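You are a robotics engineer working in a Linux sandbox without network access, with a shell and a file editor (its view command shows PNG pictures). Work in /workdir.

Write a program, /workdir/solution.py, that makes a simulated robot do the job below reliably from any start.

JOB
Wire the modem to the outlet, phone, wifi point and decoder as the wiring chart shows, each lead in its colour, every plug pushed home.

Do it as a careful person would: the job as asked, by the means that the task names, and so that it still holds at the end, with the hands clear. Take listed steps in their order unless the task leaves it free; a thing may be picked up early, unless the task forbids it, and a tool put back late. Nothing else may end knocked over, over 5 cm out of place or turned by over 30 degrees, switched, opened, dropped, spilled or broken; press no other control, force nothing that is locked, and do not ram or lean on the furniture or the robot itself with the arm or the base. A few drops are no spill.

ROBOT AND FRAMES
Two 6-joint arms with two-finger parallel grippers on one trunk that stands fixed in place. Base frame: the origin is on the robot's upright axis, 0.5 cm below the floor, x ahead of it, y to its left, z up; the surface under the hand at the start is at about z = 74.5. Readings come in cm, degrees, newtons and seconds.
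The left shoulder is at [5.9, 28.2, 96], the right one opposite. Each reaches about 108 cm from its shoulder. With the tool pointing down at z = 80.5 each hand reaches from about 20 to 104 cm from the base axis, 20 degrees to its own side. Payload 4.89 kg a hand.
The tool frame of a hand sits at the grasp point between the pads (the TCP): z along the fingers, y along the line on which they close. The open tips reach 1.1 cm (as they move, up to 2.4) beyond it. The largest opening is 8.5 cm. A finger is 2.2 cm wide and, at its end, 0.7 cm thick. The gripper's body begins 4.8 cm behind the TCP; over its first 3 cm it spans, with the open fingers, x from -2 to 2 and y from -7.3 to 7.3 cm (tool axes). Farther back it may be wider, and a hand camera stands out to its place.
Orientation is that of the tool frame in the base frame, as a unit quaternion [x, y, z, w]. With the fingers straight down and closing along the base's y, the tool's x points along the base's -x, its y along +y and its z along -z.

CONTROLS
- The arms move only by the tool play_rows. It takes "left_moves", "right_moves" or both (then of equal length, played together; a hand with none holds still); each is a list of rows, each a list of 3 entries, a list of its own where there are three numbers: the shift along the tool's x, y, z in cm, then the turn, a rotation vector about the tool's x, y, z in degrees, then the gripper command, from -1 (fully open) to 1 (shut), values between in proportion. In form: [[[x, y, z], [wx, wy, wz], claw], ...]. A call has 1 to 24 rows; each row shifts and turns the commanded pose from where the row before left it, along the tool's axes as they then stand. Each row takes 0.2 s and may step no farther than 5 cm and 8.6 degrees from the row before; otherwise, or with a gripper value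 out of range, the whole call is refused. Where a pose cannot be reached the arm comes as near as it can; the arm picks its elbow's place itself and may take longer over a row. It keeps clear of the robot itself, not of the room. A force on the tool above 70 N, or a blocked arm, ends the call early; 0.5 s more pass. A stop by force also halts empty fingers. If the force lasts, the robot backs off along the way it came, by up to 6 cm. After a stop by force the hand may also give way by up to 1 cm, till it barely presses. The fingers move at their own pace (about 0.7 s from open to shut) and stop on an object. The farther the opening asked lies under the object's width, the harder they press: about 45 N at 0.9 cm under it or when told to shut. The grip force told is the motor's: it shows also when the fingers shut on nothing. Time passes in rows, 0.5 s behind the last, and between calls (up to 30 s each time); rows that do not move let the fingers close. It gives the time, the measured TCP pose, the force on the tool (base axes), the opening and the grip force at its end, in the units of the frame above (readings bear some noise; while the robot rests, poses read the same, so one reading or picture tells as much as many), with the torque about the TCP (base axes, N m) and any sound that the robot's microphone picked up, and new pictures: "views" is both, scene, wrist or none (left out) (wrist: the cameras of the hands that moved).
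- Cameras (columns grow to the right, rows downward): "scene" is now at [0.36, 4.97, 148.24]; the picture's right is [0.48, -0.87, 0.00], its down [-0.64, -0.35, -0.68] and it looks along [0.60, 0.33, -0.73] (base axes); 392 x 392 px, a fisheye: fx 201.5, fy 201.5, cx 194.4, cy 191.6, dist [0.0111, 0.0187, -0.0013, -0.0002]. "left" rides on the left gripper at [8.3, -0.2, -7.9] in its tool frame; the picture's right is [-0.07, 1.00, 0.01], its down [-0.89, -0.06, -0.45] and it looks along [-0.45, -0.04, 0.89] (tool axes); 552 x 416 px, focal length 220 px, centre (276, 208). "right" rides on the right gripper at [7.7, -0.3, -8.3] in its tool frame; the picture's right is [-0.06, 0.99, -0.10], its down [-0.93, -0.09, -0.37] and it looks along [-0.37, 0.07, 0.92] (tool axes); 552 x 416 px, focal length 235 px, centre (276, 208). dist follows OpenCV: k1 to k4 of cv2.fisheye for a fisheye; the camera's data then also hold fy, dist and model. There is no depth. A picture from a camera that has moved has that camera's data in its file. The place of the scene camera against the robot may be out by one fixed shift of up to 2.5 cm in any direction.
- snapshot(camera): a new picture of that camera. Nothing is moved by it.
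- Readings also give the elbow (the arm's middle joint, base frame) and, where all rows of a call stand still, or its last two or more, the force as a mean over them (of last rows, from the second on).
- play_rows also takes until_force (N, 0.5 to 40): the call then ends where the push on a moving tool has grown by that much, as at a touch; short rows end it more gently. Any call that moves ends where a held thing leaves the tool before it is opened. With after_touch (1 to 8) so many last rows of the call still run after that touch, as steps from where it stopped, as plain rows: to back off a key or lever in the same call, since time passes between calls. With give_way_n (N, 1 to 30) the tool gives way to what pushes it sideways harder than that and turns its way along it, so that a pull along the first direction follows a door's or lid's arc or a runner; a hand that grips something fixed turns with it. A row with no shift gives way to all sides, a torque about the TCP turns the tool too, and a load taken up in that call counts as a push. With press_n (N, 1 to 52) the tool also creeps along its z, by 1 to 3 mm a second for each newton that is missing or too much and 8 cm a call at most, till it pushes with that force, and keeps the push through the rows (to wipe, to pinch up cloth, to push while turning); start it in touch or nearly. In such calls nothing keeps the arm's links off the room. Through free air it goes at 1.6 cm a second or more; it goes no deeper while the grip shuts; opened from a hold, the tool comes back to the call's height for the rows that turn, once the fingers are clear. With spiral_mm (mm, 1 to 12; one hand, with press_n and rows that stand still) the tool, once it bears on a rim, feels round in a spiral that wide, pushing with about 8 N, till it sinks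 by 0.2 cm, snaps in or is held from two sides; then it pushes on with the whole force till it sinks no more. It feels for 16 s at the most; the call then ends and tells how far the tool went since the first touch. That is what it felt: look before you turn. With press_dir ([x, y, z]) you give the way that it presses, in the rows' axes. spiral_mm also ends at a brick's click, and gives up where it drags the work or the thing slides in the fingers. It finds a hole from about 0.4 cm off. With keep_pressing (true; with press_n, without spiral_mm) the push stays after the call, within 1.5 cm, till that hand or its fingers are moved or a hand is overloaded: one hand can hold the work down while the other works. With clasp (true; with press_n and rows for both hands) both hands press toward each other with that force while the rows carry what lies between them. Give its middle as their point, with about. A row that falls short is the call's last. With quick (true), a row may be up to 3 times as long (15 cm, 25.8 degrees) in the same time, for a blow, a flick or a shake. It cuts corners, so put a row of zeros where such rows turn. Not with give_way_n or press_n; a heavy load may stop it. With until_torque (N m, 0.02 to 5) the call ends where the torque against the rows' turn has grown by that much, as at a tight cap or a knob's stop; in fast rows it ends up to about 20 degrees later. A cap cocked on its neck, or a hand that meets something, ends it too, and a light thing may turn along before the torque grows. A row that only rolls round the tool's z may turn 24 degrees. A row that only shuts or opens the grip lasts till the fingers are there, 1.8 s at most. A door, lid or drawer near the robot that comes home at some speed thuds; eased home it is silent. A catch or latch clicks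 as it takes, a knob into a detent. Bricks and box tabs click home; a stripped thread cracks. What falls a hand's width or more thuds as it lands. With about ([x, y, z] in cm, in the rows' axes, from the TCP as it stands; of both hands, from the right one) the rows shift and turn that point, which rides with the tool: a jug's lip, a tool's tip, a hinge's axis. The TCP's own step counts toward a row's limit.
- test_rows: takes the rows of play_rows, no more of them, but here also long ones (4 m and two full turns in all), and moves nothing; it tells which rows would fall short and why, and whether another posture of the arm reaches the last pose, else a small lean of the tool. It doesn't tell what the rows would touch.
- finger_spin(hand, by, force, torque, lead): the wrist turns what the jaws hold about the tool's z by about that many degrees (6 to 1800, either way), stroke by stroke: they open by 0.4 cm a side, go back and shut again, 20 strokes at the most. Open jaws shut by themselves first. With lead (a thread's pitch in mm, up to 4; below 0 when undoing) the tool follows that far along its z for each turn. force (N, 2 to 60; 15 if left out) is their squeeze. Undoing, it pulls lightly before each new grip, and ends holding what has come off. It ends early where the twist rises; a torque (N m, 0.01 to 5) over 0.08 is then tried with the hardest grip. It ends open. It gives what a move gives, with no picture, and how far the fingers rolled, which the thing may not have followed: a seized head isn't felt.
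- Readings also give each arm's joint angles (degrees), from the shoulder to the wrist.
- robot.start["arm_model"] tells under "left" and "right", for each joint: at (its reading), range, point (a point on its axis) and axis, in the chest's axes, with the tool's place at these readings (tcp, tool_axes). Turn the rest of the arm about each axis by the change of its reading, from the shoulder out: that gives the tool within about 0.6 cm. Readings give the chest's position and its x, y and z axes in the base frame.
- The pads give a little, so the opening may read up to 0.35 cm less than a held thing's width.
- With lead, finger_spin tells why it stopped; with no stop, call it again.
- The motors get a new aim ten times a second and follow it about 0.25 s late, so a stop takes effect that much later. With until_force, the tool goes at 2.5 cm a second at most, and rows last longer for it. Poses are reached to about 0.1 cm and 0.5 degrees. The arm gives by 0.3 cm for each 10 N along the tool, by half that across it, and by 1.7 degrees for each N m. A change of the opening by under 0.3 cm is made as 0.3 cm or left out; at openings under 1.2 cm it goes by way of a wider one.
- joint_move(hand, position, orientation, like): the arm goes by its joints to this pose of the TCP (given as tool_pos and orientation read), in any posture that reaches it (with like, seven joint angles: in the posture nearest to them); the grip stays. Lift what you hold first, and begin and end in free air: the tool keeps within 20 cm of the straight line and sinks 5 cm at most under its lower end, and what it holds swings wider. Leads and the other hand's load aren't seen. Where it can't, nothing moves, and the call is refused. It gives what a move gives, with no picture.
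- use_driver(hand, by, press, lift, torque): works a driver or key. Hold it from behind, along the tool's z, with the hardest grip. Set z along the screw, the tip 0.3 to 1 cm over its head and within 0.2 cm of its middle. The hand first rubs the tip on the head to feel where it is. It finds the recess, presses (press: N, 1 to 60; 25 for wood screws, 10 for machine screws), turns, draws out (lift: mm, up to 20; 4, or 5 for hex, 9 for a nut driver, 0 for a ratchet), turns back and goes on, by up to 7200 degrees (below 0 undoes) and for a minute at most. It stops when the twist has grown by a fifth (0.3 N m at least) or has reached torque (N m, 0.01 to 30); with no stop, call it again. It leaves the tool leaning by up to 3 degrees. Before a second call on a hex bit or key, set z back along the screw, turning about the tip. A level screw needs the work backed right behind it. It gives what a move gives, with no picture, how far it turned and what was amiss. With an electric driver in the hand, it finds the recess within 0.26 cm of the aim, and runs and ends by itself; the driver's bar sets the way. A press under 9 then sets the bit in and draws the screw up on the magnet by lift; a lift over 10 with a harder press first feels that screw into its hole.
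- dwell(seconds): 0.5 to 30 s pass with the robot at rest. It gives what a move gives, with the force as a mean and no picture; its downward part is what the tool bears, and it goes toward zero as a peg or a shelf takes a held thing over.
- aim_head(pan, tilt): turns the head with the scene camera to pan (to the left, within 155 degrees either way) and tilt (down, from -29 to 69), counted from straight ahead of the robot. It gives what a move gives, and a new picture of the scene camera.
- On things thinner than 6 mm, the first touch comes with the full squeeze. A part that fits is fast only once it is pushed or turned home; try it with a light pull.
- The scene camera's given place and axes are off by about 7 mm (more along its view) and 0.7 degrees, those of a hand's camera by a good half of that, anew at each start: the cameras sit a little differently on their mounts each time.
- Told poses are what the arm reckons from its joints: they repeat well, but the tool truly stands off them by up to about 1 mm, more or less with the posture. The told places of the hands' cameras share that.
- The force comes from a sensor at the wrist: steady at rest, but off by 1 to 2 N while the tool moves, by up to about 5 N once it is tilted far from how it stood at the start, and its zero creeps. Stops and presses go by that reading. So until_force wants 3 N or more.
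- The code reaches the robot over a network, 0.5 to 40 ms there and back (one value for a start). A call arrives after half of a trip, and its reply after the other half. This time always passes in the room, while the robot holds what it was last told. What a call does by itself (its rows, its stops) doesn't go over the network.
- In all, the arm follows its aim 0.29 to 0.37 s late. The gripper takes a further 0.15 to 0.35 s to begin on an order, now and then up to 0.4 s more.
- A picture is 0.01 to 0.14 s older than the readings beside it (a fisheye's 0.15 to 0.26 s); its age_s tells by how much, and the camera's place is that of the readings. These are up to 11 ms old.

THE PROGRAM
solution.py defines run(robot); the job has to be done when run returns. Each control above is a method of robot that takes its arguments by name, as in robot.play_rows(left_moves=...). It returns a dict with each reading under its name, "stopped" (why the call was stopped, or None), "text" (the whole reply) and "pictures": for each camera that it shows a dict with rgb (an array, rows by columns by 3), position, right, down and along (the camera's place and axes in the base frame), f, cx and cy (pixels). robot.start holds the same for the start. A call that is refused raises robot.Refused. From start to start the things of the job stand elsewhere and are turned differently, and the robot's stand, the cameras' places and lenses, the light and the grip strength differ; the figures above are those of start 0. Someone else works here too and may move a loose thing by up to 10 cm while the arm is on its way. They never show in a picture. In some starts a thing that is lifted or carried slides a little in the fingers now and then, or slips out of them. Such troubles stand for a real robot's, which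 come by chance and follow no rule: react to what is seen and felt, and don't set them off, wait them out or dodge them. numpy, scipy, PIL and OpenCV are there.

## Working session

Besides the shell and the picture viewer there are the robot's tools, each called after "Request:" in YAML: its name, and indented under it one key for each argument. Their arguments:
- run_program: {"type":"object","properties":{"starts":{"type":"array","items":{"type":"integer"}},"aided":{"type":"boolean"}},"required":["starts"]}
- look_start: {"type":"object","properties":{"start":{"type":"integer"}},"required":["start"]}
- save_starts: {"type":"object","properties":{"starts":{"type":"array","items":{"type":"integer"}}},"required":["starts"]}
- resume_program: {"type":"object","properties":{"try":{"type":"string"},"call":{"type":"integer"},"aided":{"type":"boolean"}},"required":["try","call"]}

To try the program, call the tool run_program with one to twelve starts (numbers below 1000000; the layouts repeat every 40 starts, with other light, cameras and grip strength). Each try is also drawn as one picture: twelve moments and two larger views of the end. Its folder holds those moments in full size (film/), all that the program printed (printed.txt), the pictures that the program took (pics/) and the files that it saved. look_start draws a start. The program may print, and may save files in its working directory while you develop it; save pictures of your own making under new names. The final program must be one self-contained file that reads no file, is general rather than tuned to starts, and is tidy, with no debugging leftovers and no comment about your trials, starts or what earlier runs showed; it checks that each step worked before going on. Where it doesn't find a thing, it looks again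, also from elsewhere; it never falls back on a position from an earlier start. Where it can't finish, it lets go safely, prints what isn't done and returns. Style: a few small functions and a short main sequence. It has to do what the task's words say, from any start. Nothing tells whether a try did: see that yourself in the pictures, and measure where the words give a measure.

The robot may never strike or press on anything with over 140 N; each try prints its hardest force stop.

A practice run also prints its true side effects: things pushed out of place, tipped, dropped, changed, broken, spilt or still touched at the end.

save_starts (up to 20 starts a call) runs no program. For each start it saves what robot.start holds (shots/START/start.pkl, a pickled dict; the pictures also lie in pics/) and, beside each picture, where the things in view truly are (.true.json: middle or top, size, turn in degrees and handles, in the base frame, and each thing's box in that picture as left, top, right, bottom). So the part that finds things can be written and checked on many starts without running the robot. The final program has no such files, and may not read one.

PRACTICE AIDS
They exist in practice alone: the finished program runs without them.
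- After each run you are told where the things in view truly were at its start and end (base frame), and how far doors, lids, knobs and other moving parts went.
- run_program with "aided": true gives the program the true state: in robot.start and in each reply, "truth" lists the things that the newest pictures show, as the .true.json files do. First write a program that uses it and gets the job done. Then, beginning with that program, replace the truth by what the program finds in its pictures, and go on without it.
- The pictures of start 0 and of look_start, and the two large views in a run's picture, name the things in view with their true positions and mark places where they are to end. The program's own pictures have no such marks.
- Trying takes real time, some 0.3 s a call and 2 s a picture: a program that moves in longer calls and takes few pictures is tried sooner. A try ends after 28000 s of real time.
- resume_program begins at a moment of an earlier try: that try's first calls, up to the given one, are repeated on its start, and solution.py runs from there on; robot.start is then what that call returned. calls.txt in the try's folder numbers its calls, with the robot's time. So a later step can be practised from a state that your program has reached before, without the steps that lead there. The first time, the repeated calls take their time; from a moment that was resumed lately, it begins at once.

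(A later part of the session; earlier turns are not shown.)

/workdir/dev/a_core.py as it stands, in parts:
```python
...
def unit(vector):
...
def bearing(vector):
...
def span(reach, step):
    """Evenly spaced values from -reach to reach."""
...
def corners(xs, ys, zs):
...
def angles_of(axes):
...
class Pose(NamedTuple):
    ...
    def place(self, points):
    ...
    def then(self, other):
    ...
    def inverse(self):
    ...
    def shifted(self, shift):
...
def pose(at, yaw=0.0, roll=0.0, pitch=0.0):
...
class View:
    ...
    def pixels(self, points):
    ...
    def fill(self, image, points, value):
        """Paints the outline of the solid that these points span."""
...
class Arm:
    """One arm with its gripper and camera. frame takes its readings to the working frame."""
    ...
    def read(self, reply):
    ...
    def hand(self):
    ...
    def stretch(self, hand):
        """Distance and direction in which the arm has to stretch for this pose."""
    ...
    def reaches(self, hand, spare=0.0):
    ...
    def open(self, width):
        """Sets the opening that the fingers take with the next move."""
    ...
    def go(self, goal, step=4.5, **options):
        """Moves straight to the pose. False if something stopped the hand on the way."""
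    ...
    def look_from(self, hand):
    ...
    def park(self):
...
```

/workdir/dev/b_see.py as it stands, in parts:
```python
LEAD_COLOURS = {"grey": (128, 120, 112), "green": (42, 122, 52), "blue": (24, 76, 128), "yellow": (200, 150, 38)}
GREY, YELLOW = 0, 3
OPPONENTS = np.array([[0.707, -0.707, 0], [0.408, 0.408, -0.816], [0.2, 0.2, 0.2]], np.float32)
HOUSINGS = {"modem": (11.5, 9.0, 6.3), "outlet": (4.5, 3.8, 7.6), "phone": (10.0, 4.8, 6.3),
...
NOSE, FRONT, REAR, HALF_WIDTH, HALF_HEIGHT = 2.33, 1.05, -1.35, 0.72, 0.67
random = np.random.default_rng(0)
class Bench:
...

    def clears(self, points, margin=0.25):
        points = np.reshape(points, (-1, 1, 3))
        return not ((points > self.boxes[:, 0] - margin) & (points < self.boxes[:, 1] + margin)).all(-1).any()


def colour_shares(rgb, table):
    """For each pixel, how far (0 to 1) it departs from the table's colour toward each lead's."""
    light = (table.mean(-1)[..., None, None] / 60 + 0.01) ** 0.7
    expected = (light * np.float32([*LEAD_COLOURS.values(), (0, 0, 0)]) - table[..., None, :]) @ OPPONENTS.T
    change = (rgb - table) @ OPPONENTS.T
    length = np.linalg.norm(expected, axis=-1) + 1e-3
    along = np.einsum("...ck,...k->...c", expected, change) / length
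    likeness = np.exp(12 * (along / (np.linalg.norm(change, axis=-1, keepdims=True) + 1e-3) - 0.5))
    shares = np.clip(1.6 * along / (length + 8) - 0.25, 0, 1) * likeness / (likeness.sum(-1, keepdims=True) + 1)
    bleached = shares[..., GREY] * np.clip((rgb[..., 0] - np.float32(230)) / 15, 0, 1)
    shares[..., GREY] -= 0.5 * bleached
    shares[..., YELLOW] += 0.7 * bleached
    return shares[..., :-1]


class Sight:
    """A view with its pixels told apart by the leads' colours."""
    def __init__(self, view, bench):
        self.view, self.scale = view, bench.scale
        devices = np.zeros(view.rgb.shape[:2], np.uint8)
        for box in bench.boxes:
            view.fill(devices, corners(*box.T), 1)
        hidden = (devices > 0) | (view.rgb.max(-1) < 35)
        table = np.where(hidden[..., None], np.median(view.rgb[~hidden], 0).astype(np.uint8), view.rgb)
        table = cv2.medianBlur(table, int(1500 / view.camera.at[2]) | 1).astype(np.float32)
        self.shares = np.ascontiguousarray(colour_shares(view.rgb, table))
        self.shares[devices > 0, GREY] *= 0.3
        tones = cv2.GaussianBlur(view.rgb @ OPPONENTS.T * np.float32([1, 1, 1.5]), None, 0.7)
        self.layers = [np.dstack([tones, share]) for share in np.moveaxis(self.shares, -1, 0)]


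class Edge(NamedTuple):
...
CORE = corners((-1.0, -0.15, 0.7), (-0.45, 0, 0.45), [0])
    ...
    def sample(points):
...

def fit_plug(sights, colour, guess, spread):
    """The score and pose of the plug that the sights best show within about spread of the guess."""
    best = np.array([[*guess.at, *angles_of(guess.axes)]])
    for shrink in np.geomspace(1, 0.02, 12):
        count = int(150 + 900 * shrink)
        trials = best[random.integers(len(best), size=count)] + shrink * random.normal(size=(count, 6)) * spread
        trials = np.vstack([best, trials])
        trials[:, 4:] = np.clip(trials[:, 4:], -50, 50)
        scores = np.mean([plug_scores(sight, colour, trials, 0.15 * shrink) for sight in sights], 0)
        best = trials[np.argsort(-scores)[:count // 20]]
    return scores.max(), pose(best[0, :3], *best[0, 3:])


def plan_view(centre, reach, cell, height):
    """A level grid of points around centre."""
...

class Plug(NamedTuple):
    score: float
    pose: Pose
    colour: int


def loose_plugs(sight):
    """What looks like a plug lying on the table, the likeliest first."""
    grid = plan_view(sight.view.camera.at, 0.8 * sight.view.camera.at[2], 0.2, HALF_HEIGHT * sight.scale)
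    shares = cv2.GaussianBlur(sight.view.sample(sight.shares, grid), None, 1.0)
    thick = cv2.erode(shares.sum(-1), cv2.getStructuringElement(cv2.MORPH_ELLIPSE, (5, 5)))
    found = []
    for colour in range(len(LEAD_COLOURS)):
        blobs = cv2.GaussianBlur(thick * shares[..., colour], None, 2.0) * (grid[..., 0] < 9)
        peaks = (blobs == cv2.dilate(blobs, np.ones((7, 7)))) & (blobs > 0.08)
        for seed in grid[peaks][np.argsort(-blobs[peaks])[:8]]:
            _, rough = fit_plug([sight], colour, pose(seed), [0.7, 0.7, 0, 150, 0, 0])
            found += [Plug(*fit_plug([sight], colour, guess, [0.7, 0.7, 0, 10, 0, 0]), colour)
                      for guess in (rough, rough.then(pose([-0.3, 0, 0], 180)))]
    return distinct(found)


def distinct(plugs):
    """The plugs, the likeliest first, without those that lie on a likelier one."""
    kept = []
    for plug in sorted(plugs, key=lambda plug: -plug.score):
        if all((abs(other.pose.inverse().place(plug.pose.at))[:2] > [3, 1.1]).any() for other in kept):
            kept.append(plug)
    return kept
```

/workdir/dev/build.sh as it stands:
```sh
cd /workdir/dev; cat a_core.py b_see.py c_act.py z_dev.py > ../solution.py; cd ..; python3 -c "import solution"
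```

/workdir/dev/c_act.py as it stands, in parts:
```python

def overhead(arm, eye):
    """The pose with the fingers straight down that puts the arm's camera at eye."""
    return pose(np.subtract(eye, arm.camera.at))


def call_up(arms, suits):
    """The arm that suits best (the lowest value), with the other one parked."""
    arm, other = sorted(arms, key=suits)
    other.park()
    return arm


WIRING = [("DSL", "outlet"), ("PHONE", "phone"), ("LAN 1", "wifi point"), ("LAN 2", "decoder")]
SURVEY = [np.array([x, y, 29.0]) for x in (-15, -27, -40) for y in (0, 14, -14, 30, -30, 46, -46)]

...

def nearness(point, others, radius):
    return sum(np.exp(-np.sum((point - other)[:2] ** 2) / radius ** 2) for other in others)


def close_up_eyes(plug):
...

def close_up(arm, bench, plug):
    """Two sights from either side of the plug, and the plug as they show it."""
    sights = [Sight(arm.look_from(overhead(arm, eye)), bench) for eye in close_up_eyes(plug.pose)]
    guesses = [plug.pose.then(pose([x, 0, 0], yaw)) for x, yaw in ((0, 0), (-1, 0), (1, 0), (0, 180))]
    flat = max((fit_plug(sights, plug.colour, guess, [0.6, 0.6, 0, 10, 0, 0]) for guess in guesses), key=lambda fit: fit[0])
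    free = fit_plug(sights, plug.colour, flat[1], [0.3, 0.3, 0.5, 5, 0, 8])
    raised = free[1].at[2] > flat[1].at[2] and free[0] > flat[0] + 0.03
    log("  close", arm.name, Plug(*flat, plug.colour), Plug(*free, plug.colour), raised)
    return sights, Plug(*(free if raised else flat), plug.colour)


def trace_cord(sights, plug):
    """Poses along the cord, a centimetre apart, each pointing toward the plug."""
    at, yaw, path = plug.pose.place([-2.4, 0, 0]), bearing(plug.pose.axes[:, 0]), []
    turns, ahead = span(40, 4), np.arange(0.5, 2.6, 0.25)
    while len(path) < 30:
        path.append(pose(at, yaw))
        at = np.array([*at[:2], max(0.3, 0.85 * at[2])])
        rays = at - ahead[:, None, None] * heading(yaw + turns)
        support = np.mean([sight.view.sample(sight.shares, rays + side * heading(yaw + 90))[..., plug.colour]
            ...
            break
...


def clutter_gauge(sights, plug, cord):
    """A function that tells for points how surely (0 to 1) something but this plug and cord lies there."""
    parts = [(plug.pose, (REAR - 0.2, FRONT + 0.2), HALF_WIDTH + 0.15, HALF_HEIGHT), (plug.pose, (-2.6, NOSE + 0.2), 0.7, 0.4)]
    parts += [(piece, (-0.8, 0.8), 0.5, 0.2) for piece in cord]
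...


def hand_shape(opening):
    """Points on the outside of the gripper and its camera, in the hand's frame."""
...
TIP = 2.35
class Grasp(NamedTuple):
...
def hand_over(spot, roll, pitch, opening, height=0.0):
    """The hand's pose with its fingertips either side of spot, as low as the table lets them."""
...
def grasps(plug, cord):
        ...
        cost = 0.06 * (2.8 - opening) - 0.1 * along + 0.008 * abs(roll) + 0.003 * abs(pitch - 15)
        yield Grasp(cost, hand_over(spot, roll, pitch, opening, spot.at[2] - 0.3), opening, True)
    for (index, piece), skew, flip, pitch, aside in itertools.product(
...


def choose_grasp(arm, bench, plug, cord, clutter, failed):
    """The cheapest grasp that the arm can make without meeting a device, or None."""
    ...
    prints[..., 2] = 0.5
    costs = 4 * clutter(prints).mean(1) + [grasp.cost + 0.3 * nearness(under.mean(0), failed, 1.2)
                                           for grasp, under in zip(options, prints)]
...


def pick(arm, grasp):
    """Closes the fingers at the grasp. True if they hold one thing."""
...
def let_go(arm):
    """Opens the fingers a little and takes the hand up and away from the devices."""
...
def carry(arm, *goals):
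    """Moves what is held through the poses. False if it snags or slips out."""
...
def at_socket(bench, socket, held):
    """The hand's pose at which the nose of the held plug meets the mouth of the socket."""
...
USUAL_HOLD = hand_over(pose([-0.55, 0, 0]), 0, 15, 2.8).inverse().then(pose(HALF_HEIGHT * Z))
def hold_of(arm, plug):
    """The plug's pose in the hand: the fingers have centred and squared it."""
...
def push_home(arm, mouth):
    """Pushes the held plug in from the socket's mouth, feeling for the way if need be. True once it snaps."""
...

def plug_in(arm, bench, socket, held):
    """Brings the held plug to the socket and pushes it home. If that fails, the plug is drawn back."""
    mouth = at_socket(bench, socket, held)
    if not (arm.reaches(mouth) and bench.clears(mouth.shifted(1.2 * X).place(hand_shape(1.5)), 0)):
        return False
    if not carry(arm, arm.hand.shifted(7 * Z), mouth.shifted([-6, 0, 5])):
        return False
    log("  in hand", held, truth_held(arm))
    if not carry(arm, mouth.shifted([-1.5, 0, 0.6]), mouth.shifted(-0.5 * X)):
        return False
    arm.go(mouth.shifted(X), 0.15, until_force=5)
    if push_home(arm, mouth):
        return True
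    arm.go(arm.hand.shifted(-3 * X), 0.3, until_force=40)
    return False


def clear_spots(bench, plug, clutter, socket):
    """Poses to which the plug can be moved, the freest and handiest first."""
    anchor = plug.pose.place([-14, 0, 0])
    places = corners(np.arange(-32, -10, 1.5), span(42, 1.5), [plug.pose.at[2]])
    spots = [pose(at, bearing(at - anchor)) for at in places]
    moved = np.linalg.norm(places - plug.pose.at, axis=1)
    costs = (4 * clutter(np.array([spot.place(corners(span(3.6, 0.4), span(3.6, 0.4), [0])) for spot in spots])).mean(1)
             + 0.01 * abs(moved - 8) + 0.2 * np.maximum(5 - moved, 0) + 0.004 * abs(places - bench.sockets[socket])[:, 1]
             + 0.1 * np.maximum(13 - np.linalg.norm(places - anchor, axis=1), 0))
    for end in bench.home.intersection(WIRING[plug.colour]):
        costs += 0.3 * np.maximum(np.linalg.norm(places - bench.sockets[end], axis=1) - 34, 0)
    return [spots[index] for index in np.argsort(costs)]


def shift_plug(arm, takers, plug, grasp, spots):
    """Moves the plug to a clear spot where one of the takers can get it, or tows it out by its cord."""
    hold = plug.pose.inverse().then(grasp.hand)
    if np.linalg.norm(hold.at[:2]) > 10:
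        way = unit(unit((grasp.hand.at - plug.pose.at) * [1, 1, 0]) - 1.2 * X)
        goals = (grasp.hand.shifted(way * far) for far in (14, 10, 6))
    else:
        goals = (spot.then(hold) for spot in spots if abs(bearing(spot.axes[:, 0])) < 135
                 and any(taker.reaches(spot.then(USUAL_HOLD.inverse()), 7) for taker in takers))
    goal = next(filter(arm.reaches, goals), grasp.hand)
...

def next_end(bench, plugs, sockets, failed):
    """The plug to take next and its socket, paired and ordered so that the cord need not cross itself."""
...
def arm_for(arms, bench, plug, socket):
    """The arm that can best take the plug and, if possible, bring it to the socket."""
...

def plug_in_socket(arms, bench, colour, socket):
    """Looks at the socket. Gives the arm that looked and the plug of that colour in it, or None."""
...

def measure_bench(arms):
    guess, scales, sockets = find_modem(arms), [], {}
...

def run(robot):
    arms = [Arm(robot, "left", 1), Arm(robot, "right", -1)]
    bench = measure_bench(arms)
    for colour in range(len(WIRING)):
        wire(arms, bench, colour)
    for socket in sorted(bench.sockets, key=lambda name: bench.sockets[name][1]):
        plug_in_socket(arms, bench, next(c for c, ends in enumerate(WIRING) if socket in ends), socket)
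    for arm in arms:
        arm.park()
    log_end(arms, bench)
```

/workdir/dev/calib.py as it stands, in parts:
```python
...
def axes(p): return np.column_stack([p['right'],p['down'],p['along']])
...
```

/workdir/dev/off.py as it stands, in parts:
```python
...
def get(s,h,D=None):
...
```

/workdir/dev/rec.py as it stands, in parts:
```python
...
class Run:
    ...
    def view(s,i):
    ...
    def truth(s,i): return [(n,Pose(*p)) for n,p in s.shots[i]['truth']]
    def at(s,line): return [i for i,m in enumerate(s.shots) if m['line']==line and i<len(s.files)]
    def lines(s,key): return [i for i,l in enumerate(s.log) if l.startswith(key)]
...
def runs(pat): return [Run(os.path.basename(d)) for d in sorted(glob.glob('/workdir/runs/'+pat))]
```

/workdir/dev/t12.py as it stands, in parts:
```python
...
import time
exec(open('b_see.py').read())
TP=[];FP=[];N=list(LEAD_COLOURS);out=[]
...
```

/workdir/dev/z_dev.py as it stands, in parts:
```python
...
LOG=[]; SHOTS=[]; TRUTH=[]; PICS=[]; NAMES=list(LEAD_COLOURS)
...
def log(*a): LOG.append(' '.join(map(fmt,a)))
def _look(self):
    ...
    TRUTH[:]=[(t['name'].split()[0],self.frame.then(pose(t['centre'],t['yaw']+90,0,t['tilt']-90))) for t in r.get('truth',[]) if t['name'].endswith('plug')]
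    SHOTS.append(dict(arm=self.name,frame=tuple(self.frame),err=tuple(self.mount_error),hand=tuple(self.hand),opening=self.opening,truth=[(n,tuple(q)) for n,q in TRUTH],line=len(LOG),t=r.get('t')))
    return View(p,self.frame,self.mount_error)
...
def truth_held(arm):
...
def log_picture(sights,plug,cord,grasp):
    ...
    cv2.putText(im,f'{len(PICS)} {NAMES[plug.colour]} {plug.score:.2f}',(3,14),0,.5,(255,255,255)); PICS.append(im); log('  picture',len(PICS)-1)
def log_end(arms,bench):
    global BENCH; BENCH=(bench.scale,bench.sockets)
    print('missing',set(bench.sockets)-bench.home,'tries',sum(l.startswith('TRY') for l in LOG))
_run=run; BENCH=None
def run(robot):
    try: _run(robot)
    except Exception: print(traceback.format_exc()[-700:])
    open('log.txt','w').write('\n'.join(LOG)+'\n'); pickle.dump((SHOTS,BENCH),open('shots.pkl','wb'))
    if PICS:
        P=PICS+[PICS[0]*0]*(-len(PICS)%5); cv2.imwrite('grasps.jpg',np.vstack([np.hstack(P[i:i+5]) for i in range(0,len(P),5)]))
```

```bash
cd /workdir/dev && cat > t16.py <<'E'
from rec import *
import off
out=[]
def add(name,v,T):
    for n,p in T:
        px=v.pixels(p.place([[-3,0,0],[2.5,0,0]]))
        if (px<[8,8]).any() or (px>[544,235]).any(): continue
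        c=np.median(v.sample(v.rgb,p.place(CORE)[None])[0],0)
        g=plan_view(p.at,5,.5,0); t=np.median(v.sample(v.rgb,g)[g[...,0]<-.5],0)
        out.append((name,n,c,t,p.at))
for s in off.S6:
    for h in ('left','right'):
        V,T,k=off.get(s,h)
        for v in V[8:10]: add(str(s),v,T)
for r in runs('010_*'):
    for l in r.lines('  survey'):
        i=r.at(l)[-1]; add(r.name[9:],r.view(i),r.truth(i))
for name in dict.fromkeys(o[0] for o in out):
    G=sorted([o for o in out if o[0]==name and o[1]=='grey'],key=lambda o:o[2].sum()/o[3].sum())
    if G: print(name,len(G),*[f'{o[2].astype(int)} on {o[3].astype(int)} x{o[4][0]:.0f}' for o in (G[0],G[len(G)//2],G[-1])],sep=' | ')
E
python3 t16.py 2>&1 | grep -v Warn
```

```text
3 | 3 | [141 145 132] on [97 81 44] x-12 | [164 142 133] on [102  66  30] x-12 | [172 148 138] on [106  65  24] x-8
4 | 2 | [164 149 140] on [108  75  29] x-13 | [138 126 113] on [89 60 24] x-13 | [138 126 113] on [89 60 24] x-13
5 | 2 | [125 116 107] on [94 72 43] x-11 | [127 111  99] on [78 50 19] x-11 | [127 111  99] on [78 50 19] x-11
6 | 1 | [126 129 131] on [86 51 43] x-6 | [126 129 131] on [86 51 43] x-6 | [126 129 131] on [86 51 43] x-6
8 | 3 | [132 124 118] on [131 103  60] x-6 | [166 159 152] on [119  93  53] x-2 | [137 136 127] on [106  80  26] x-6
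9 | 4 | [166 153 151] on [115  82  61] x-12 | [145 144 135] on [93 70 39] x-12 | [146 147 138] on [91 68 39] x-15
10 | 3 | [112  97  87] on [79 41 21] x-9 | [114  98  89] on [79 42 22] x-18 | [106  95  94] on [73 39 20] x-18
12 | 4 | [ 98 105 101] on [91 45 37] x-12 | [125 129 121] on [100  49  40] x-13 | [118 106  97] on [83 40 33] x-12
14 | 2 | [134 114 105] on [135  83  43] x-12 | [139 137 116] on [116  72  18] x-12 | [139 137 116] on [116  72  18] x-12
21 | 4 | [71 61 60] on [69 38  5] x-10 | [102  89  88] on [77 42  5] x-8 | [125 119 106] on [86 55 10] x-10
23 | 7 | [122 116 112] on [112  71  45] x-21 | [124 119 119] on [95 62 36] x-22 | [125 126 123] on [86 54 25] x-22
27 | 2 | [99 92 79] on [69 39 23] x-8 | [109 103  84] on [76 43 20] x-8 | [109 103  84] on [76 43 20] x-8
1 | 63 | [47 42 42] on [66 47 45] x-2 | [116 116 115] on [74 52 48] x-21 | [126 128 129] on [70 46 41] x-21
2 | 15 | [106  98  96] on [90 53 45] x-1 | [136 132 121] on [96 58 44] x-16 | [136 131 132] on [84 47 39] x-26
26 | 3 | [148 135 134] on [101  63  42] x-6 | [181 168 172] on [117  78  56] x-17 | [154 135 134] on [92 58 41] x-10
7 | 5 | [107 103  91] on [78 57 18] x-14 | [136 131 118] on [85 67 33] x-16 | [135 134 122] on [82 60 18] x-14
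```

```bash
cd /workdir/dev && python3 - <<'E'
s=open('b_see.py').read()
s=s.replace('''np.float32([*LEAD_COLOURS.values(), (0, 0, 0)])''','''np.float32([*LEAD_COLOURS.values(), SHADED_GREY, BLACK])''')
s=s.replace('''GREY, YELLOW = 0, 3
''','''SHADED_GREY, BLACK = (66, 62, 60), (0, 0, 0)
GREY, YELLOW = 0, 3
''')
s=s.replace('''    shares[..., GREY] -= 0.5 * bleached
    shares[..., YELLOW] += 0.7 * bleached
    return shares[..., :-1]''','''    shares[..., GREY] += shares[..., -2] - 0.5 * bleached
    shares[..., YELLOW] += 0.7 * bleached
    return shares[..., :-2]''')
s=s.replace('''    """The plugs, the likeliest first, without those that lie on a likelier one."""
    kept = []
    for plug in sorted(plugs, key=lambda plug: -plug.score):
        if all((abs(other.pose.inverse().place(plug.pose.at))[:2] > [3, 1.1]).any() for other in kept):''','''    """The plugs, the likeliest first, without those that lie on a likelier one."""
    kept = []
    for plug in sorted(plugs, key=lambda plug: -plug.score):
        rivals = [other for other in kept if other.colour == plug.colour or other.score > plug.score + 0.25]
        if all((abs(other.pose.inverse().place(plug.pose.at))[:2] > [3, 1.1]).any() for other in rivals):''')
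open('b_see.py','w').write(s)
E
time OMP_NUM_THREADS=1 python3 t15.py '010_*' 1; python3 t12.py | cut -c1-1500
```

```text
grey 19 [0.78 0.82 0.9  0.95 1.01] false [119, 54, 12, 1] 91
green 61 [0.57 0.58 0.59 0.72 0.92] false [0, 0, 0, 0] 91
blue 79 [0.   0.   0.   0.71 0.77] false [0, 0, 0, 0] 91
yellow 82 [0.69 0.74 0.81 0.91 1.04] false [8, 0, 0, 0] 91
false 10 l 0 grey 0.62 [-25.  -8.] 0.2; false 10 l 0 yellow 0.64 [-6. 23.] 4.1; false 10 l 1 grey 0.61 [-27.  -8.] 1.2; false 10 r 0 grey 0.95 [-8. -3.] 1.0; false 12 l 0 grey 0.67 [-28.  -4.] 0.4; false 12 l 0 grey 0.71 [-20.  -0.] 1.4; false 12 l 1 grey 0.73 [-28.  -3.] 1.5; false 12 r 0 grey 0.62 [-28.  -3.] 1.0; false 12 r 0 grey 0.64 [-20.  -1.] 1.1; false 14 l 0 grey 0.77 [-14.  13.] 1.2; false 14 l 1 grey 0.65 [-11.  25.] 10.4; false 14 l 1 grey 0.74 [-24. -14.] 0.3; false 14 l 1 grey 0.78 [-12.  11.] 3.8; false 14 l 1 grey 0.82 [-14.  20.] 6.0; false 14 r 0 grey 0.63 [ -3. -16.] 6.0; false 14 r 0 grey 0.70 [-20. -13.] 0.2; false 14 r 0 grey 0.71 [-24. -15.] 0.2; false 14 r 1 grey 0.68 [-14.  14.] 0.7; false 14 r 1 grey 0.70 [-20. -13.] 0.3; false 14 r 1 grey 0.70 [-24. -15.] 0.2; false 21 l 1 grey 0.85 [ -8. -12.] 0.9; false 21 r 0 grey 0.67 [-17. -17.] 0.8; false 21 r 0 grey 0.67 [-21. -20.] 1.0; false 21 r 1 grey 0.61 [-20. -21.] 2.0; false 21 r 1 grey 0.62 [-16. -28.] 10.6; false 21 r 1 grey 0.66 [-22. -18.] 1.5; false 21 r 1 grey 0.68 [-18. -16.] 0.5; false 23 l 0 grey 0.78 [-20.  -6.] 1.5; false 23 l 1 grey 0.74 [-20.  -6.] 1.5; false 23 l 1 grey 0.76 [-23.  -8.] 1.4; false 23 r 0 grey 0.68 [-19.  -7.] 0.2; false 23 r 0 grey 0.69 [-23.  -9.] 0.2; false 23 r 1 grey 0.67 [-19.  -7.] 0.2; false 23 r 1 grey 0.67 [-23.  -9.] 0.2; false 27 l 1 grey 0.62 [-23.  -9.] 0.3; false 27 r 0 grey 0.74 [-21. -12.] 0.9; false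 27 r 0 grey 0.74 [-23.  -8.] 1.1; false 27 r 1 grey 0.
[0.   0.56 0.75 0.93] [0.5  0.71 0.82] 195 226 1.8021512031555176
real	1m11.847s
user	2m12.320s
sys	0m0.937s
```

```bash
cd /workdir/dev && python3 - <<'E'
s=open('b_see.py').read()
s=s.replace('''np.float32([*LEAD_COLOURS.values(), SHADED_GREY, BLACK])''','''np.float32([*LEAD_COLOURS.values(), (0, 0, 0)])''')
s=s.replace('''SHADED_GREY, BLACK = (66, 62, 60), (0, 0, 0)
''','')
s=s.replace('''    shares[..., GREY] += shares[..., -2] - 0.5 * bleached
    shares[..., YELLOW] += 0.7 * bleached
    return shares[..., :-2]''','''    shares[..., GREY] -= 0.5 * bleached
    shares[..., YELLOW] += 0.7 * bleached
    return shares[..., :-1]''')
open('b_see.py','w').write(s)
E
OMP_NUM_THREADS=1 python3 t15.py '010_*' 1; python3 t12.py | cut -c1-1300
```

```text
grey 19 [0.67 0.7  0.81 0.91 1.  ] false [68, 19, 8, 0] 91
green 61 [0.58 0.63 0.64 0.75 0.94] false [2, 0, 0, 0] 91
blue 79 [0.   0.   0.   1.03 1.14] false [6, 2, 0, 0] 91
yellow 82 [0.69 0.74 0.81 0.91 1.04] false [6, 0, 0, 0] 91
false 10 l 0 yellow 0.64 [-6. 23.] 4.0; false 10 l 1 blue 0.71 [-26.  -9.] 1.2; false 10 r 0 grey 0.99 [-9. -3.] 1.0; false 14 l 0 grey 0.75 [-14.  13.] 1.2; false 14 l 0 yellow 0.67 [9. 8.] 20.4; false 14 l 1 grey 0.63 [-24. -13.] 1.4; false 14 l 1 grey 0.65 [-11.  25.] 10.4; false 14 l 1 grey 0.78 [-12.  11.] 3.8; false 14 l 1 grey 0.81 [-14.  20.] 6.0; false 14 r 0 grey 0.64 [ -3. -16.] 6.0; false 14 r 1 grey 0.67 [-14.  14.] 0.7; false 14 r 1 grey 0.78 [-6. 12.] 5.2; false 21 l 1 grey 0.83 [ -8. -12.] 1.0; false 3 l 1 green 0.86 [-16.  18.] 0.9; false 4 r 0 grey 0.63 [-10. -18.] 6.1; false 5 l 1 yellow 0.65 [-13.   8.] 3.6; false 5 r 1 yellow 0.68 [-12.   9.] 4.3; false 8 r 0 grey 0.79 [  3. -13.] 6.2; false 9 l 1 yellow 0.82 [-9.  5.]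 4.0; false 9 r 0 blue 1.26 [-27. -19.] 7.7; false 9 r 1 blue 1.16 [-27. -19.] 7.7; weak 10 l 1 blue 0.00 [-25.  -8.]; weak 10 r 0 grey 0.00 [-9. -4.]; weak 10 r 1 blue 0.00 [-25.  -8.]; weak 12 l 1 yellow 0.66 [-19.  12.]; weak 14 l 1 yellow 0.66 [-15.  14.]; weak 21 r 0 grey 0.00 [ -7. -12.]; weak 23 l 0 grey 0.00 [-21.   0.]; weak 27 r 0 grey 0.00 [-1. -6.]; weak 3 l 1 green 0.00 [-15.  17.]; weak 4 l 1 yellow 0.66 [-14.  15.]; weak 6 r 0 blue 0.49 [-1. -3.]; weak 9 l 0 yellow 0.00 [-9.  1.]; weak 9 l 1 grey 0.00 [-15.  -5.]
[0.   0.61 0.92 1.03] [0.48 0.67 0.92] 195 127 1.1033086776733398
```

```bash
cd /workdir/dev && python3 - <<'E'
s=open('b_see.py').read()
s=s.replace('''    def clears(self, points, margin=0.25):
        points = np.reshape(points, (-1, 1, 3))
        return not ((points > self.boxes[:, 0] - margin) & (points < self.boxes[:, 1] + margin)).all(-1).any()
''','''    def seated_boxes(self):
        return [self.sockets[name] + [(-4.5, -0.8, -0.7), (0, 0.8, 0.7)] for name in self.home]

    def clears(self, points, margin=0.25):
        points, boxes = np.reshape(points, (-1, 1, 3)), np.array([*self.boxes, *self.seated_boxes()])
        return not ((points > boxes[:, 0] - margin) & (points < boxes[:, 1] + margin)).all(-1).any()
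''')
s=s.replace('''        self.shares[devices > 0, GREY] *= 0.3
''','''        self.shares[devices > 0, GREY] *= 0.3
        for box in bench.seated_boxes():
            view.fill(self.shares, corners(*box.T), 0)
''')
open('b_see.py','w').write(s)

s=open('c_act.py').read()
def sub(a,b):
    global s
    assert s.count(a)==1,a
    s=s.replace(a,b)
def between(a,b,new):
    global s
    i=s.index(a); j=s.index(b,i) if b else len(s); s=s[:i]+new+s[j:]
between('def overhead','def call_up','''def overhead(arm, eye, yaw=0.0):
    """The pose with the fingers straight down that puts the arm's camera at eye."""
    return pose(eye, yaw).then(pose(-arm.camera.at))


''')
between('SURVEY =','def nearness','''SURVEY = corners((-15, -27, -40), (0, 14, -14, 30, -30, 46, -46), [29])


def search(arms, bench, colour, count, doubted):
    """Looks over the table, first where the lead was last seen, till it has seen that many of its plugs."""
    hint = np.mean([plug.pose.at for plug in bench.last_seen if plug.colour == colour] or [SURVEY[0]], 0)
    stations = [eye for eye in SURVEY + random.uniform(-1, 1, SURVEY.shape) * [1, 4, 1]
                if any(arm.reaches(overhead(arm, eye)) for arm in arms)]
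    found = []
    for index, eye in enumerate(sorted(stations, key=lambda eye: np.linalg.norm((eye - hint)[:2]))):
        arm = call_up(arms, lambda arm: (not arm.reaches(overhead(arm, eye)), np.linalg.norm(arm.hand.at - eye)))
        seen = [plug._replace(score=plug.score - 0.25 * nearness(plug.pose.at, doubted, 1.5))
                for plug in loose_plugs(Sight(arm.look_from(overhead(arm, eye)), bench)) if bench.clears(plug.pose.at)]
        log("  survey", arm.name, eye, *seen)
        bench.last_seen += [plug for plug in seen if plug.score > 0.8]
        found = distinct(found + [plug for plug in seen if plug.colour == colour and plug.score > 0.35])
        if sum(plug.score > 0.8 - 0.03 * index for plug in found) >= count:
            break
    bench.last_seen = [plug for plug in bench.last_seen if plug.colour != colour] + found[:count]
    return found[:count]


''')
between('def close_up(','def trace_cord','''def close_up(arm, bench, rough):
    """Two sights from either side of the plug, and the plug as they show it."""
    sights = [Sight(arm.look_from(overhead(arm, eye)), bench) for eye in close_up_eyes(rough.pose)]
    guesses = [rough.pose.then(pose([x, 0, 0], yaw)) for x, yaw in ((0, 0), (-1, 0), (1, 0), (0, 180))]
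    flat = likeliest(fit_plug(sights, rough.colour, guess, [0.6, 0.6, 0, 10, 0, 0]) for guess in guesses)
    free = likeliest(fit_plug(sights, rough.colour, flat.pose.shifted(lift * Z), [0.3 + lift / 3] * 2 + [0.7, 8, 25, 12])
                     for lift in (0, 1, 2.5))
    raised = free.pose.at[2] > flat.pose.at[2] and free.score > flat.score + 0.06
    log("  close", arm.name, flat, free, raised)
    return sights, free if raised else flat


''')
sub('''(REAR - 0.2, FRONT + 0.2), HALF_WIDTH + 0.15, HALF_HEIGHT), (plug.pose, (-2.6, NOSE + 0.2), 0.7, 0.4)]''','''(REAR - 0.15, FRONT + 0.15), HALF_WIDTH + 0.1, HALF_HEIGHT), (plug.pose, (-2.6, NOSE + 0.2), 0.65, 0.4)]''')
sub('''        yield Grasp(cost, hand_over(spot, roll, pitch, opening, spot.at[2] - 0.3), opening, True)''','''        if abs(angles_of(plug.pose.axes)[1] - roll) < 30:
            yield Grasp(cost, hand_over(spot, roll, pitch, opening, spot.at[2] - 0.3), opening, True)''')
sub('''    costs = 4 * clutter(prints).mean(1) + [grasp.cost + 0.3 * nearness(under.mean(0), failed, 1.2)''','''    costs = 6 * clutter(prints).mean(1) + [grasp.cost + 0.5 * nearness(under.mean(0), failed, 1.4)''')
between('def plug_in(','def next_end','''def plug_in(arm, bench, socket, held):
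    """Brings the held plug to the socket and pushes it home. If that fails, it is drawn back and laid down."""
    mouth = at_socket(bench, socket, held)
    if not carry(arm, arm.hand.shifted(7 * Z), mouth.shifted([-6, 0, 5])):
        return False
    log("  in hand", held, truth_held(arm))
    if carry(arm, mouth.shifted([-1.5, 0, 0.6]), mouth.shifted(-0.5 * X)):
        arm.go(mouth.shifted(X), 0.15, until_force=5)
        if push_home(arm, mouth):
            return True
    arm.go(arm.hand.shifted(-3 * X), 0.3, until_force=40)
    carry(arm, mouth.shifted(-10 * X), mouth.shifted([-11, 0, -2]))
    return False


def clear_spots(bench, plug, clutter, socket):
    """Poses on the table to which the plug can be moved so that its cord follows taut, the freest first."""
    places = corners(np.arange(-38, -10, 1.5), span(45, 1.5), [0])
    moved = np.linalg.norm(places - plug.pose.at, axis=1)
    costs = 0.2 * np.maximum(5 - moved, 0) + 0.004 * abs(places - bench.sockets[socket])[:, 1]
    seated = [bench.sockets[end] for end in WIRING[plug.colour] if end in bench.home]
    anchor = seated[0] - 8 * X if seated else plug.pose.place(-14 * X)
    stretched = np.linalg.norm(places - anchor, axis=1)
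    if seated:
        costs += 0.02 * abs(stretched - 32) + 0.3 * np.maximum(stretched - 34, 0)
    else:
        costs += 0.01 * abs(moved - 8) + 0.1 * np.maximum(14 - stretched, 0)
    spots = [pose(at, bearing(at - anchor)) for at in places]
    costs += 4 * clutter(np.array([spot.place(corners(span(3.6, 0.4), span(3.6, 0.4), [0.5])) for spot in spots])).mean(1)
    return [spots[index] for index in np.argsort(costs)]


def shift_plug(arm, takers, plug, grasp, spots):
    """Moves the plug to a clear spot where one of the takers can get it, or tows it out by its cord."""
    hold = pose(plug.pose.at * [1, 1, 0], bearing(plug.pose.axes[:, 0])).inverse().then(grasp.hand)
    if np.linalg.norm(hold.at[:2]) > 10:
        way = unit(unit((grasp.hand.at - plug.pose.at) * [1, 1, 0]) - 1.2 * X)
        goals = (grasp.hand.shifted(way * far) for far in (14, 10, 6))
    else:
        goals = (spot.then(hold) for spot in spots if abs(bearing(spot.axes[:, 0])) < 135
                 and any(taker.reaches(spot.then(USUAL_HOLD.inverse()), 7) for taker in takers))
    goal = next(filter(arm.reaches, goals), grasp.hand)
    log("  shift to", goal)
    if carry(arm, arm.hand.shifted(5 * Z), goal.shifted(5 * Z)):
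        arm.go(goal.shifted(0.6 * Z), 0.5, until_force=5)


''')
between('def plug_in_socket','def measure_bench','''def plug_in_socket(arm, bench, colour, socket):
    """Looks down on the socket from two places. Gives what they show of a plug of that colour in it."""
    mouth = bench.sockets[socket]
    yaw = min((-90, 90), key=lambda yaw: arm.stretch(overhead(arm, mouth, yaw))[0])
    sights = [Sight(arm.look_from(overhead(arm, mouth + [-6, aside, 21], yaw)), bench) for aside in (-5, 5)]
    plug = fit_plug(sights, colour, pose(mouth - 1.4 * X), [0.4, 0.1, 0, 4, 0, 0])
    log("  socket", socket, plug)
    return plug


def secure(arms, bench, colour, socket):
    """Checks by sight whether the socket's plug is home, and pushes it in if it stands out."""
    needed = 0.25 if socket in bench.home else 0.55
    bench.home.discard(socket)
    mouth = at_socket(bench, socket, USUAL_HOLD)
    arm = call_up(arms, lambda arm: (not arm.reaches(mouth, 6), not arm.reaches(mouth), np.linalg.norm(arm.hand.at - mouth.at)))
    plug = plug_in_socket(arm, bench, colour, socket)
    if plug.score > needed and plug.pose.at[0] < bench.sockets[socket][0] - 1.6:
        if pick(arm, Grasp(0, plug.pose.then(USUAL_HOLD.inverse()), 2.4, True)):
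            push_home(arm, mouth.shifted(-X))
        let_go(arm)
        plug = plug_in_socket(arm, bench, colour, socket)
    if plug.score > needed:
        bench.home.add(socket)


def handle(arms, arm, bench, sights, plug, socket, failed):
    """Takes the plug. Plugs it in if it sits squarely in the hand, and else lays it out for another go."""
    cord = trace_cord(sights, plug)
    clutter = clutter_gauge(sights, plug, cord)
    grasp = choose_grasp(arm, bench, plug, cord, clutter, failed)
    log_picture(sights, plug, cord, grasp)
    failed.append(grasp.hand.place(-TIP * Z) if grasp else plug.pose.at)
    if not (grasp and pick(arm, grasp)):
        return let_go(arm)
    held = hold_of(arm, plug)
    mouth = at_socket(bench, socket, held)
    square = abs(arm.opening - 2 * HALF_WIDTH * bench.scale) < 0.05 + 0.01 * len(failed)
    if grasp.pluggable and square and arm.reaches(mouth) and bench.clears(mouth.place(hand_shape(1.5)) + 1.2 * X, 0):
        if plug_in(arm, bench, socket, held):
            bench.home.add(socket)
        let_go(arm)
        secure(arms, bench, plug.colour, socket)
    else:
        takers = [other for other in arms if other.reaches(at_socket(bench, socket, USUAL_HOLD))]
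        shift_plug(arm, takers, plug, grasp, clear_spots(bench, plug, clutter, socket))
        let_go(arm)


def wire(arms, bench, colour):
    """Plugs in both ends of a lead."""
    doubted, failed = [], []
    for _ in range(10):
        sockets = [name for name in WIRING[colour] if name not in bench.home]
        plugs = sockets and search(arms, bench, colour, len(sockets), doubted)
        if not plugs:
            return
        rough, socket = next_end(bench, plugs, sockets, failed)
        arm = arm_for(arms, bench, rough, socket)
        log("TRY", socket, arm.name, max(a.reply["t"] for a in arms))
        sights, plug = close_up(arm, bench, rough)
        if plug.score > 0.65 - 0.1 * nearness(rough.pose.at, doubted, 1.5):
            handle(arms, arm, bench, sights, plug, socket, failed)
        else:
            doubted.append(rough.pose.at)


''')
between('def run(',None,'''def run(robot):
    arms = [Arm(robot, "left", 1), Arm(robot, "right", -1)]
    bench = measure_bench(arms)
    log_end(arms, bench)
    for _ in range(3):
        for colour in range(len(WIRING)):
            wire(arms, bench, colour)
        for socket in sorted(bench.home, key=lambda name: bench.sockets[name][1]):
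            secure(arms, bench, next(c for c, ends in enumerate(WIRING) if socket in ends), socket)
        if len(bench.home) == len(bench.sockets):
            break
    for arm in arms:
        arm.park()
''')
open('c_act.py','w').write(s)

s=open('b_see.py').read()
i=s.index('class Plug'); j=s.index('def loose_plugs'); blk=s[i:j]; s=s[:i]+s[j:]
sub('def fit_plug',blk+'''def likeliest(plugs):
    return max(plugs, key=lambda plug: plug.score)


def fit_plug''')
sub('''    """The score and pose of the plug that''','''    """The plug that''')
sub('''    return scores.max(), pose(best[0, :3], *best[0, 3:])''','''    return Plug(scores.max(), pose(best[0, :3], *best[0, 3:]), colour)''')
sub('''            _, rough = fit_plug([sight], colour, pose(seed), [0.7, 0.7, 0, 150, 0, 0])
            found += [Plug(*fit_plug([sight], colour, guess, [0.7, 0.7, 0, 10, 0, 0]), colour)''','''            rough = fit_plug([sight], colour, pose(seed), [0.7, 0.7, 0, 150, 0, 0]).pose
            found += [fit_plug([sight], colour, guess, [0.7, 0.7, 0, 10, 0, 0])''')
open('b_see.py','w').write(s)

s=open('z_dev.py').read()
between('def log_end','_run=run','''def log_end(arms,bench):
    global BENCH,B; BENCH=(bench.scale,bench.sockets); B=bench
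def verdict():
    """last true sighting of each socket"""
    out={}
    for m in SHOTS:
        l=LOG[m['line']] if m['line']<len(LOG) else ''
        for c,ends in enumerate(WIRING):
            for e in ends:
                if l.startswith(f'  socket {e} '):
                    d=[p[0]-B.sockets[e] for n,p in m['truth'] if n==NAMES[c]]; d=[x[0] for x in d if abs(x[1:]).max()<.4 and x[0]>-3]
                    out[e]=round(float(d[0]),2) if d else None
    return {e:out.get(e) for e in B.sockets if out.get(e) is None or out[e]<-1.45}
''')
sub('''    open('log.txt','w')''','''    if BENCH: print('missing',set(B.sockets)-B.home or '-','truly',verdict() or '-','tries',sum(l.startswith('TRY') for l in LOG))
    open('log.txt','w')''')
sub("line=len(LOG),","line=len(LOG),home=set(B.home) if BENCH else set(),")
open('z_dev.py','w').write(s)
E
sh build.sh; cd .. && python3 -c "import solution"
```

```text
(no output)
```

Request:
run_program:
  starts: [1,2,3,5]
  aided: true

```text
start 1: the program ran to its end; ended at 1156 s after 528 calls; force stops 0; side effects: none; picture: runs/011_start1/film.png
truly, at the start (base frame, cm): grey lead middle [74.9, -15.4, 73.5]; grey plug middle [74.3, 0.7, 73.8], turned -7.0 degrees; grey plug middle [83.3, -4.0, 73.8], turned -16.0 degrees; green lead middle [64.7, 23.5, 73.5]; green plug middle [67.8, 9.2, 73.8], turned -159.0 degrees; green plug middle [71.9, 10.8, 73.8], turned -159.0 degrees; blue lead middle [65.8, -3.8, 73.5]; blue plug middle [57.4, 8.2, 73.8], turned 27.0 degrees; blue plug middle [61.3, 10.2, 73.8], turned 27.0 degrees; yellow lead middle [64.6, 40.2, 73.5]; yellow plug middle [68.3, 25.3, 73.8], turned -160.0 degrees; yellow plug middle [76.3, 30.9, 73.8], turned -140.0 degrees
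truly, at the end (base frame, cm): grey lead middle [69.0, 30.2, 76.1]; grey plug middle [75.4, 47.7, 76.5], turned 104.0 degrees; grey plug middle [81.3, 18.8, 76.5], turned -78.0 degrees; green lead middle [71.6, 18.2, 76.2]; green plug middle [82.1, 14.9, 76.6], turned -78.0 degrees; green plug middle [78.3, 33.9, 76.6], turned -76.0 degrees; blue lead middle [75.2, -8.2, 74.5]; blue plug middle [82.8, 11.0, 76.5], turned -78.0 degrees; blue plug middle [89.4, -22.9, 76.6], turned -80.0 degrees; yellow lead middle [78.8, 7.1, 76.3]; yellow plug middle [83.6, 7.0, 76.6], turned -79.0 degrees
missing - truly - tries 19

start 2: the program ran to its end; ended at 920 s after 460 calls; force stops 0; side effects: none; picture: runs/011_start2/film.png
truly, at the start (base frame, cm): grey lead middle [66.9, -28.3, 74.4]; grey plug middle [62.8, -13.4, 74.8], turned 0.0 degrees; grey plug middle [73.3, -14.4, 74.8], turned 4.0 degrees; green lead middle [61.8, 25.5, 74.5]; green plug middle [60.8, 10.4, 74.8], turned -172.0 degrees; green plug middle [65.6, 11.7, 74.8], turned -180.0 degrees; blue lead middle [46.7, -14.7, 74.4]; blue plug middle [54.1, -1.8, 74.8], turned -42.0 degrees; blue plug middle [57.4, -4.7, 74.8], turned -40.0 degrees; yellow lead middle [66.9, 15.0, 74.4]; yellow plug middle [60.6, 1.3, 74.8], turned 169.0 degrees; yellow plug middle [73.0, 0.4, 74.8], turned -149.0 degrees
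truly, at the end (base frame, cm): grey lead middle [68.9, 12.2, 78.2]; grey plug middle [80.7, 29.9, 77.6], turned -91.0 degrees; grey plug middle [78.8, 0.7, 77.7], turned -92.0 degrees; green lead middle [65.5, 7.2, 75.7]; green plug middle [78.6, -3.4, 77.7], turned -95.0 degrees; green plug middle [79.8, 16.0, 77.6], turned -93.0 degrees; blue lead middle [68.4, -24.2, 75.9]; blue plug middle [76.0, -41.8, 77.7], turned -95.0 degrees; yellow lead middle [63.7, -17.1, 75.6]; yellow plug middle [77.1, -26.9, 77.7], turned -94.0 degrees
missing - truly - tries 14

start 3: the program ran to its end; ended at 744 s after 386 calls; force stops 0; side effects: none; picture: runs/011_start3/film.png
truly, at the start (base frame, cm): grey lead middle [66.8, -18.7, 74.2]; grey plug middle [63.3, -5.4, 74.5], turned 13.0 degrees; grey plug middle [66.9, -3.6, 74.5], turned 21.0 degrees; green lead middle [48.8, 22.6, 74.2]; green plug middle [54.1, 8.0, 74.5], turned -150.0 degrees; green plug middle [60.6, 14.2, 74.5], turned -143.0 degrees; blue lead middle [50.5, -14.2, 74.2]; blue plug middle [49.8, 1.0, 74.5], turned -7.0 degrees; blue plug middle [59.6, -1.9, 74.5], turned -28.0 degrees; yellow lead middle [63.6, 15.6, 74.6]; yellow plug middle [58.2, 2.4, 74.7], turned 173.0 degrees; yellow plug middle [63.5, 0.9, 74.5], turned -168.0 degrees
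truly, at the end (base frame, cm): grey lead middle [62.8, 17.7, 75.4]; grey plug middle [75.7, 31.4, 77.2], turned -91.0 degrees; grey plug middle [74.4, 1.9, 77.2], turned -94.0 degrees; green lead middle [60.9, 7.7, 75.7]; green plug middle [74.2, -2.0, 77.3], turned -94.0 degrees; green plug middle [75.2, 17.5, 77.2], turned -92.0 degrees; blue lead middle [61.8, -22.5, 75.4]; blue plug middle [72.0, -40.4, 77.3], turned -94.0 degrees; yellow lead middle [59.6, -15.7, 75.5]; yellow plug middle [72.9, -25.4, 77.3], turned -93.0 degrees
missing - truly - tries 13

start 5: the program ran to its end; ended at 1394 s after 713 calls; force stops 2, the hardest at 110 N; side effects: none; picture: runs/011_start5/film.png
truly, at the start (base frame, cm): grey lead middle [62.2, -33.3, 73.8]; grey plug middle [64.1, -19.6, 73.9], turned -18.0 degrees; grey plug middle [72.7, -22.0, 74.0], turned -68.0 degrees; green lead middle [48.8, 7.0, 73.5]; green plug middle [47.8, -6.1, 73.8], turned -157.0 degrees; green plug middle [51.1, -8.2, 73.8], turned -174.0 degrees; blue lead middle [58.7, -39.5, 73.5]; blue plug middle [56.5, -23.4, 73.8], turned 4.0 degrees; blue plug middle [69.0, -28.4, 73.9], turned -29.0 degrees; yellow lead middle [67.3, -2.1, 73.7]; yellow plug middle [61.9, -16.9, 73.9], turned 151.0 degrees; yellow plug middle [60.9, -11.2, 73.8], turned 120.0 degrees
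truly, at the end (base frame, cm): grey lead middle [65.9, -0.9, 75.5]; grey plug middle [79.9, 15.4, 76.6], turned -96.0 degrees; green lead middle [62.8, -6.6, 75.5]; green plug middle [77.8, 1.6, 76.6], turned -96.0 degrees; blue lead middle [60.5, -36.9, 74.8]; blue plug middle [74.4, -21.6, 76.6], turned -98.0 degrees; blue plug middle [69.0, -55.6, 76.6], turned -100.0 degrees; yellow lead middle [59.3, -29.9, 74.7]; yellow plug middle [73.8, -25.6, 76.6], turned 81.0 degrees; yellow plug middle [71.4, -40.8, 76.6], turned 81.0 degrees
missing - truly - tries 31
```

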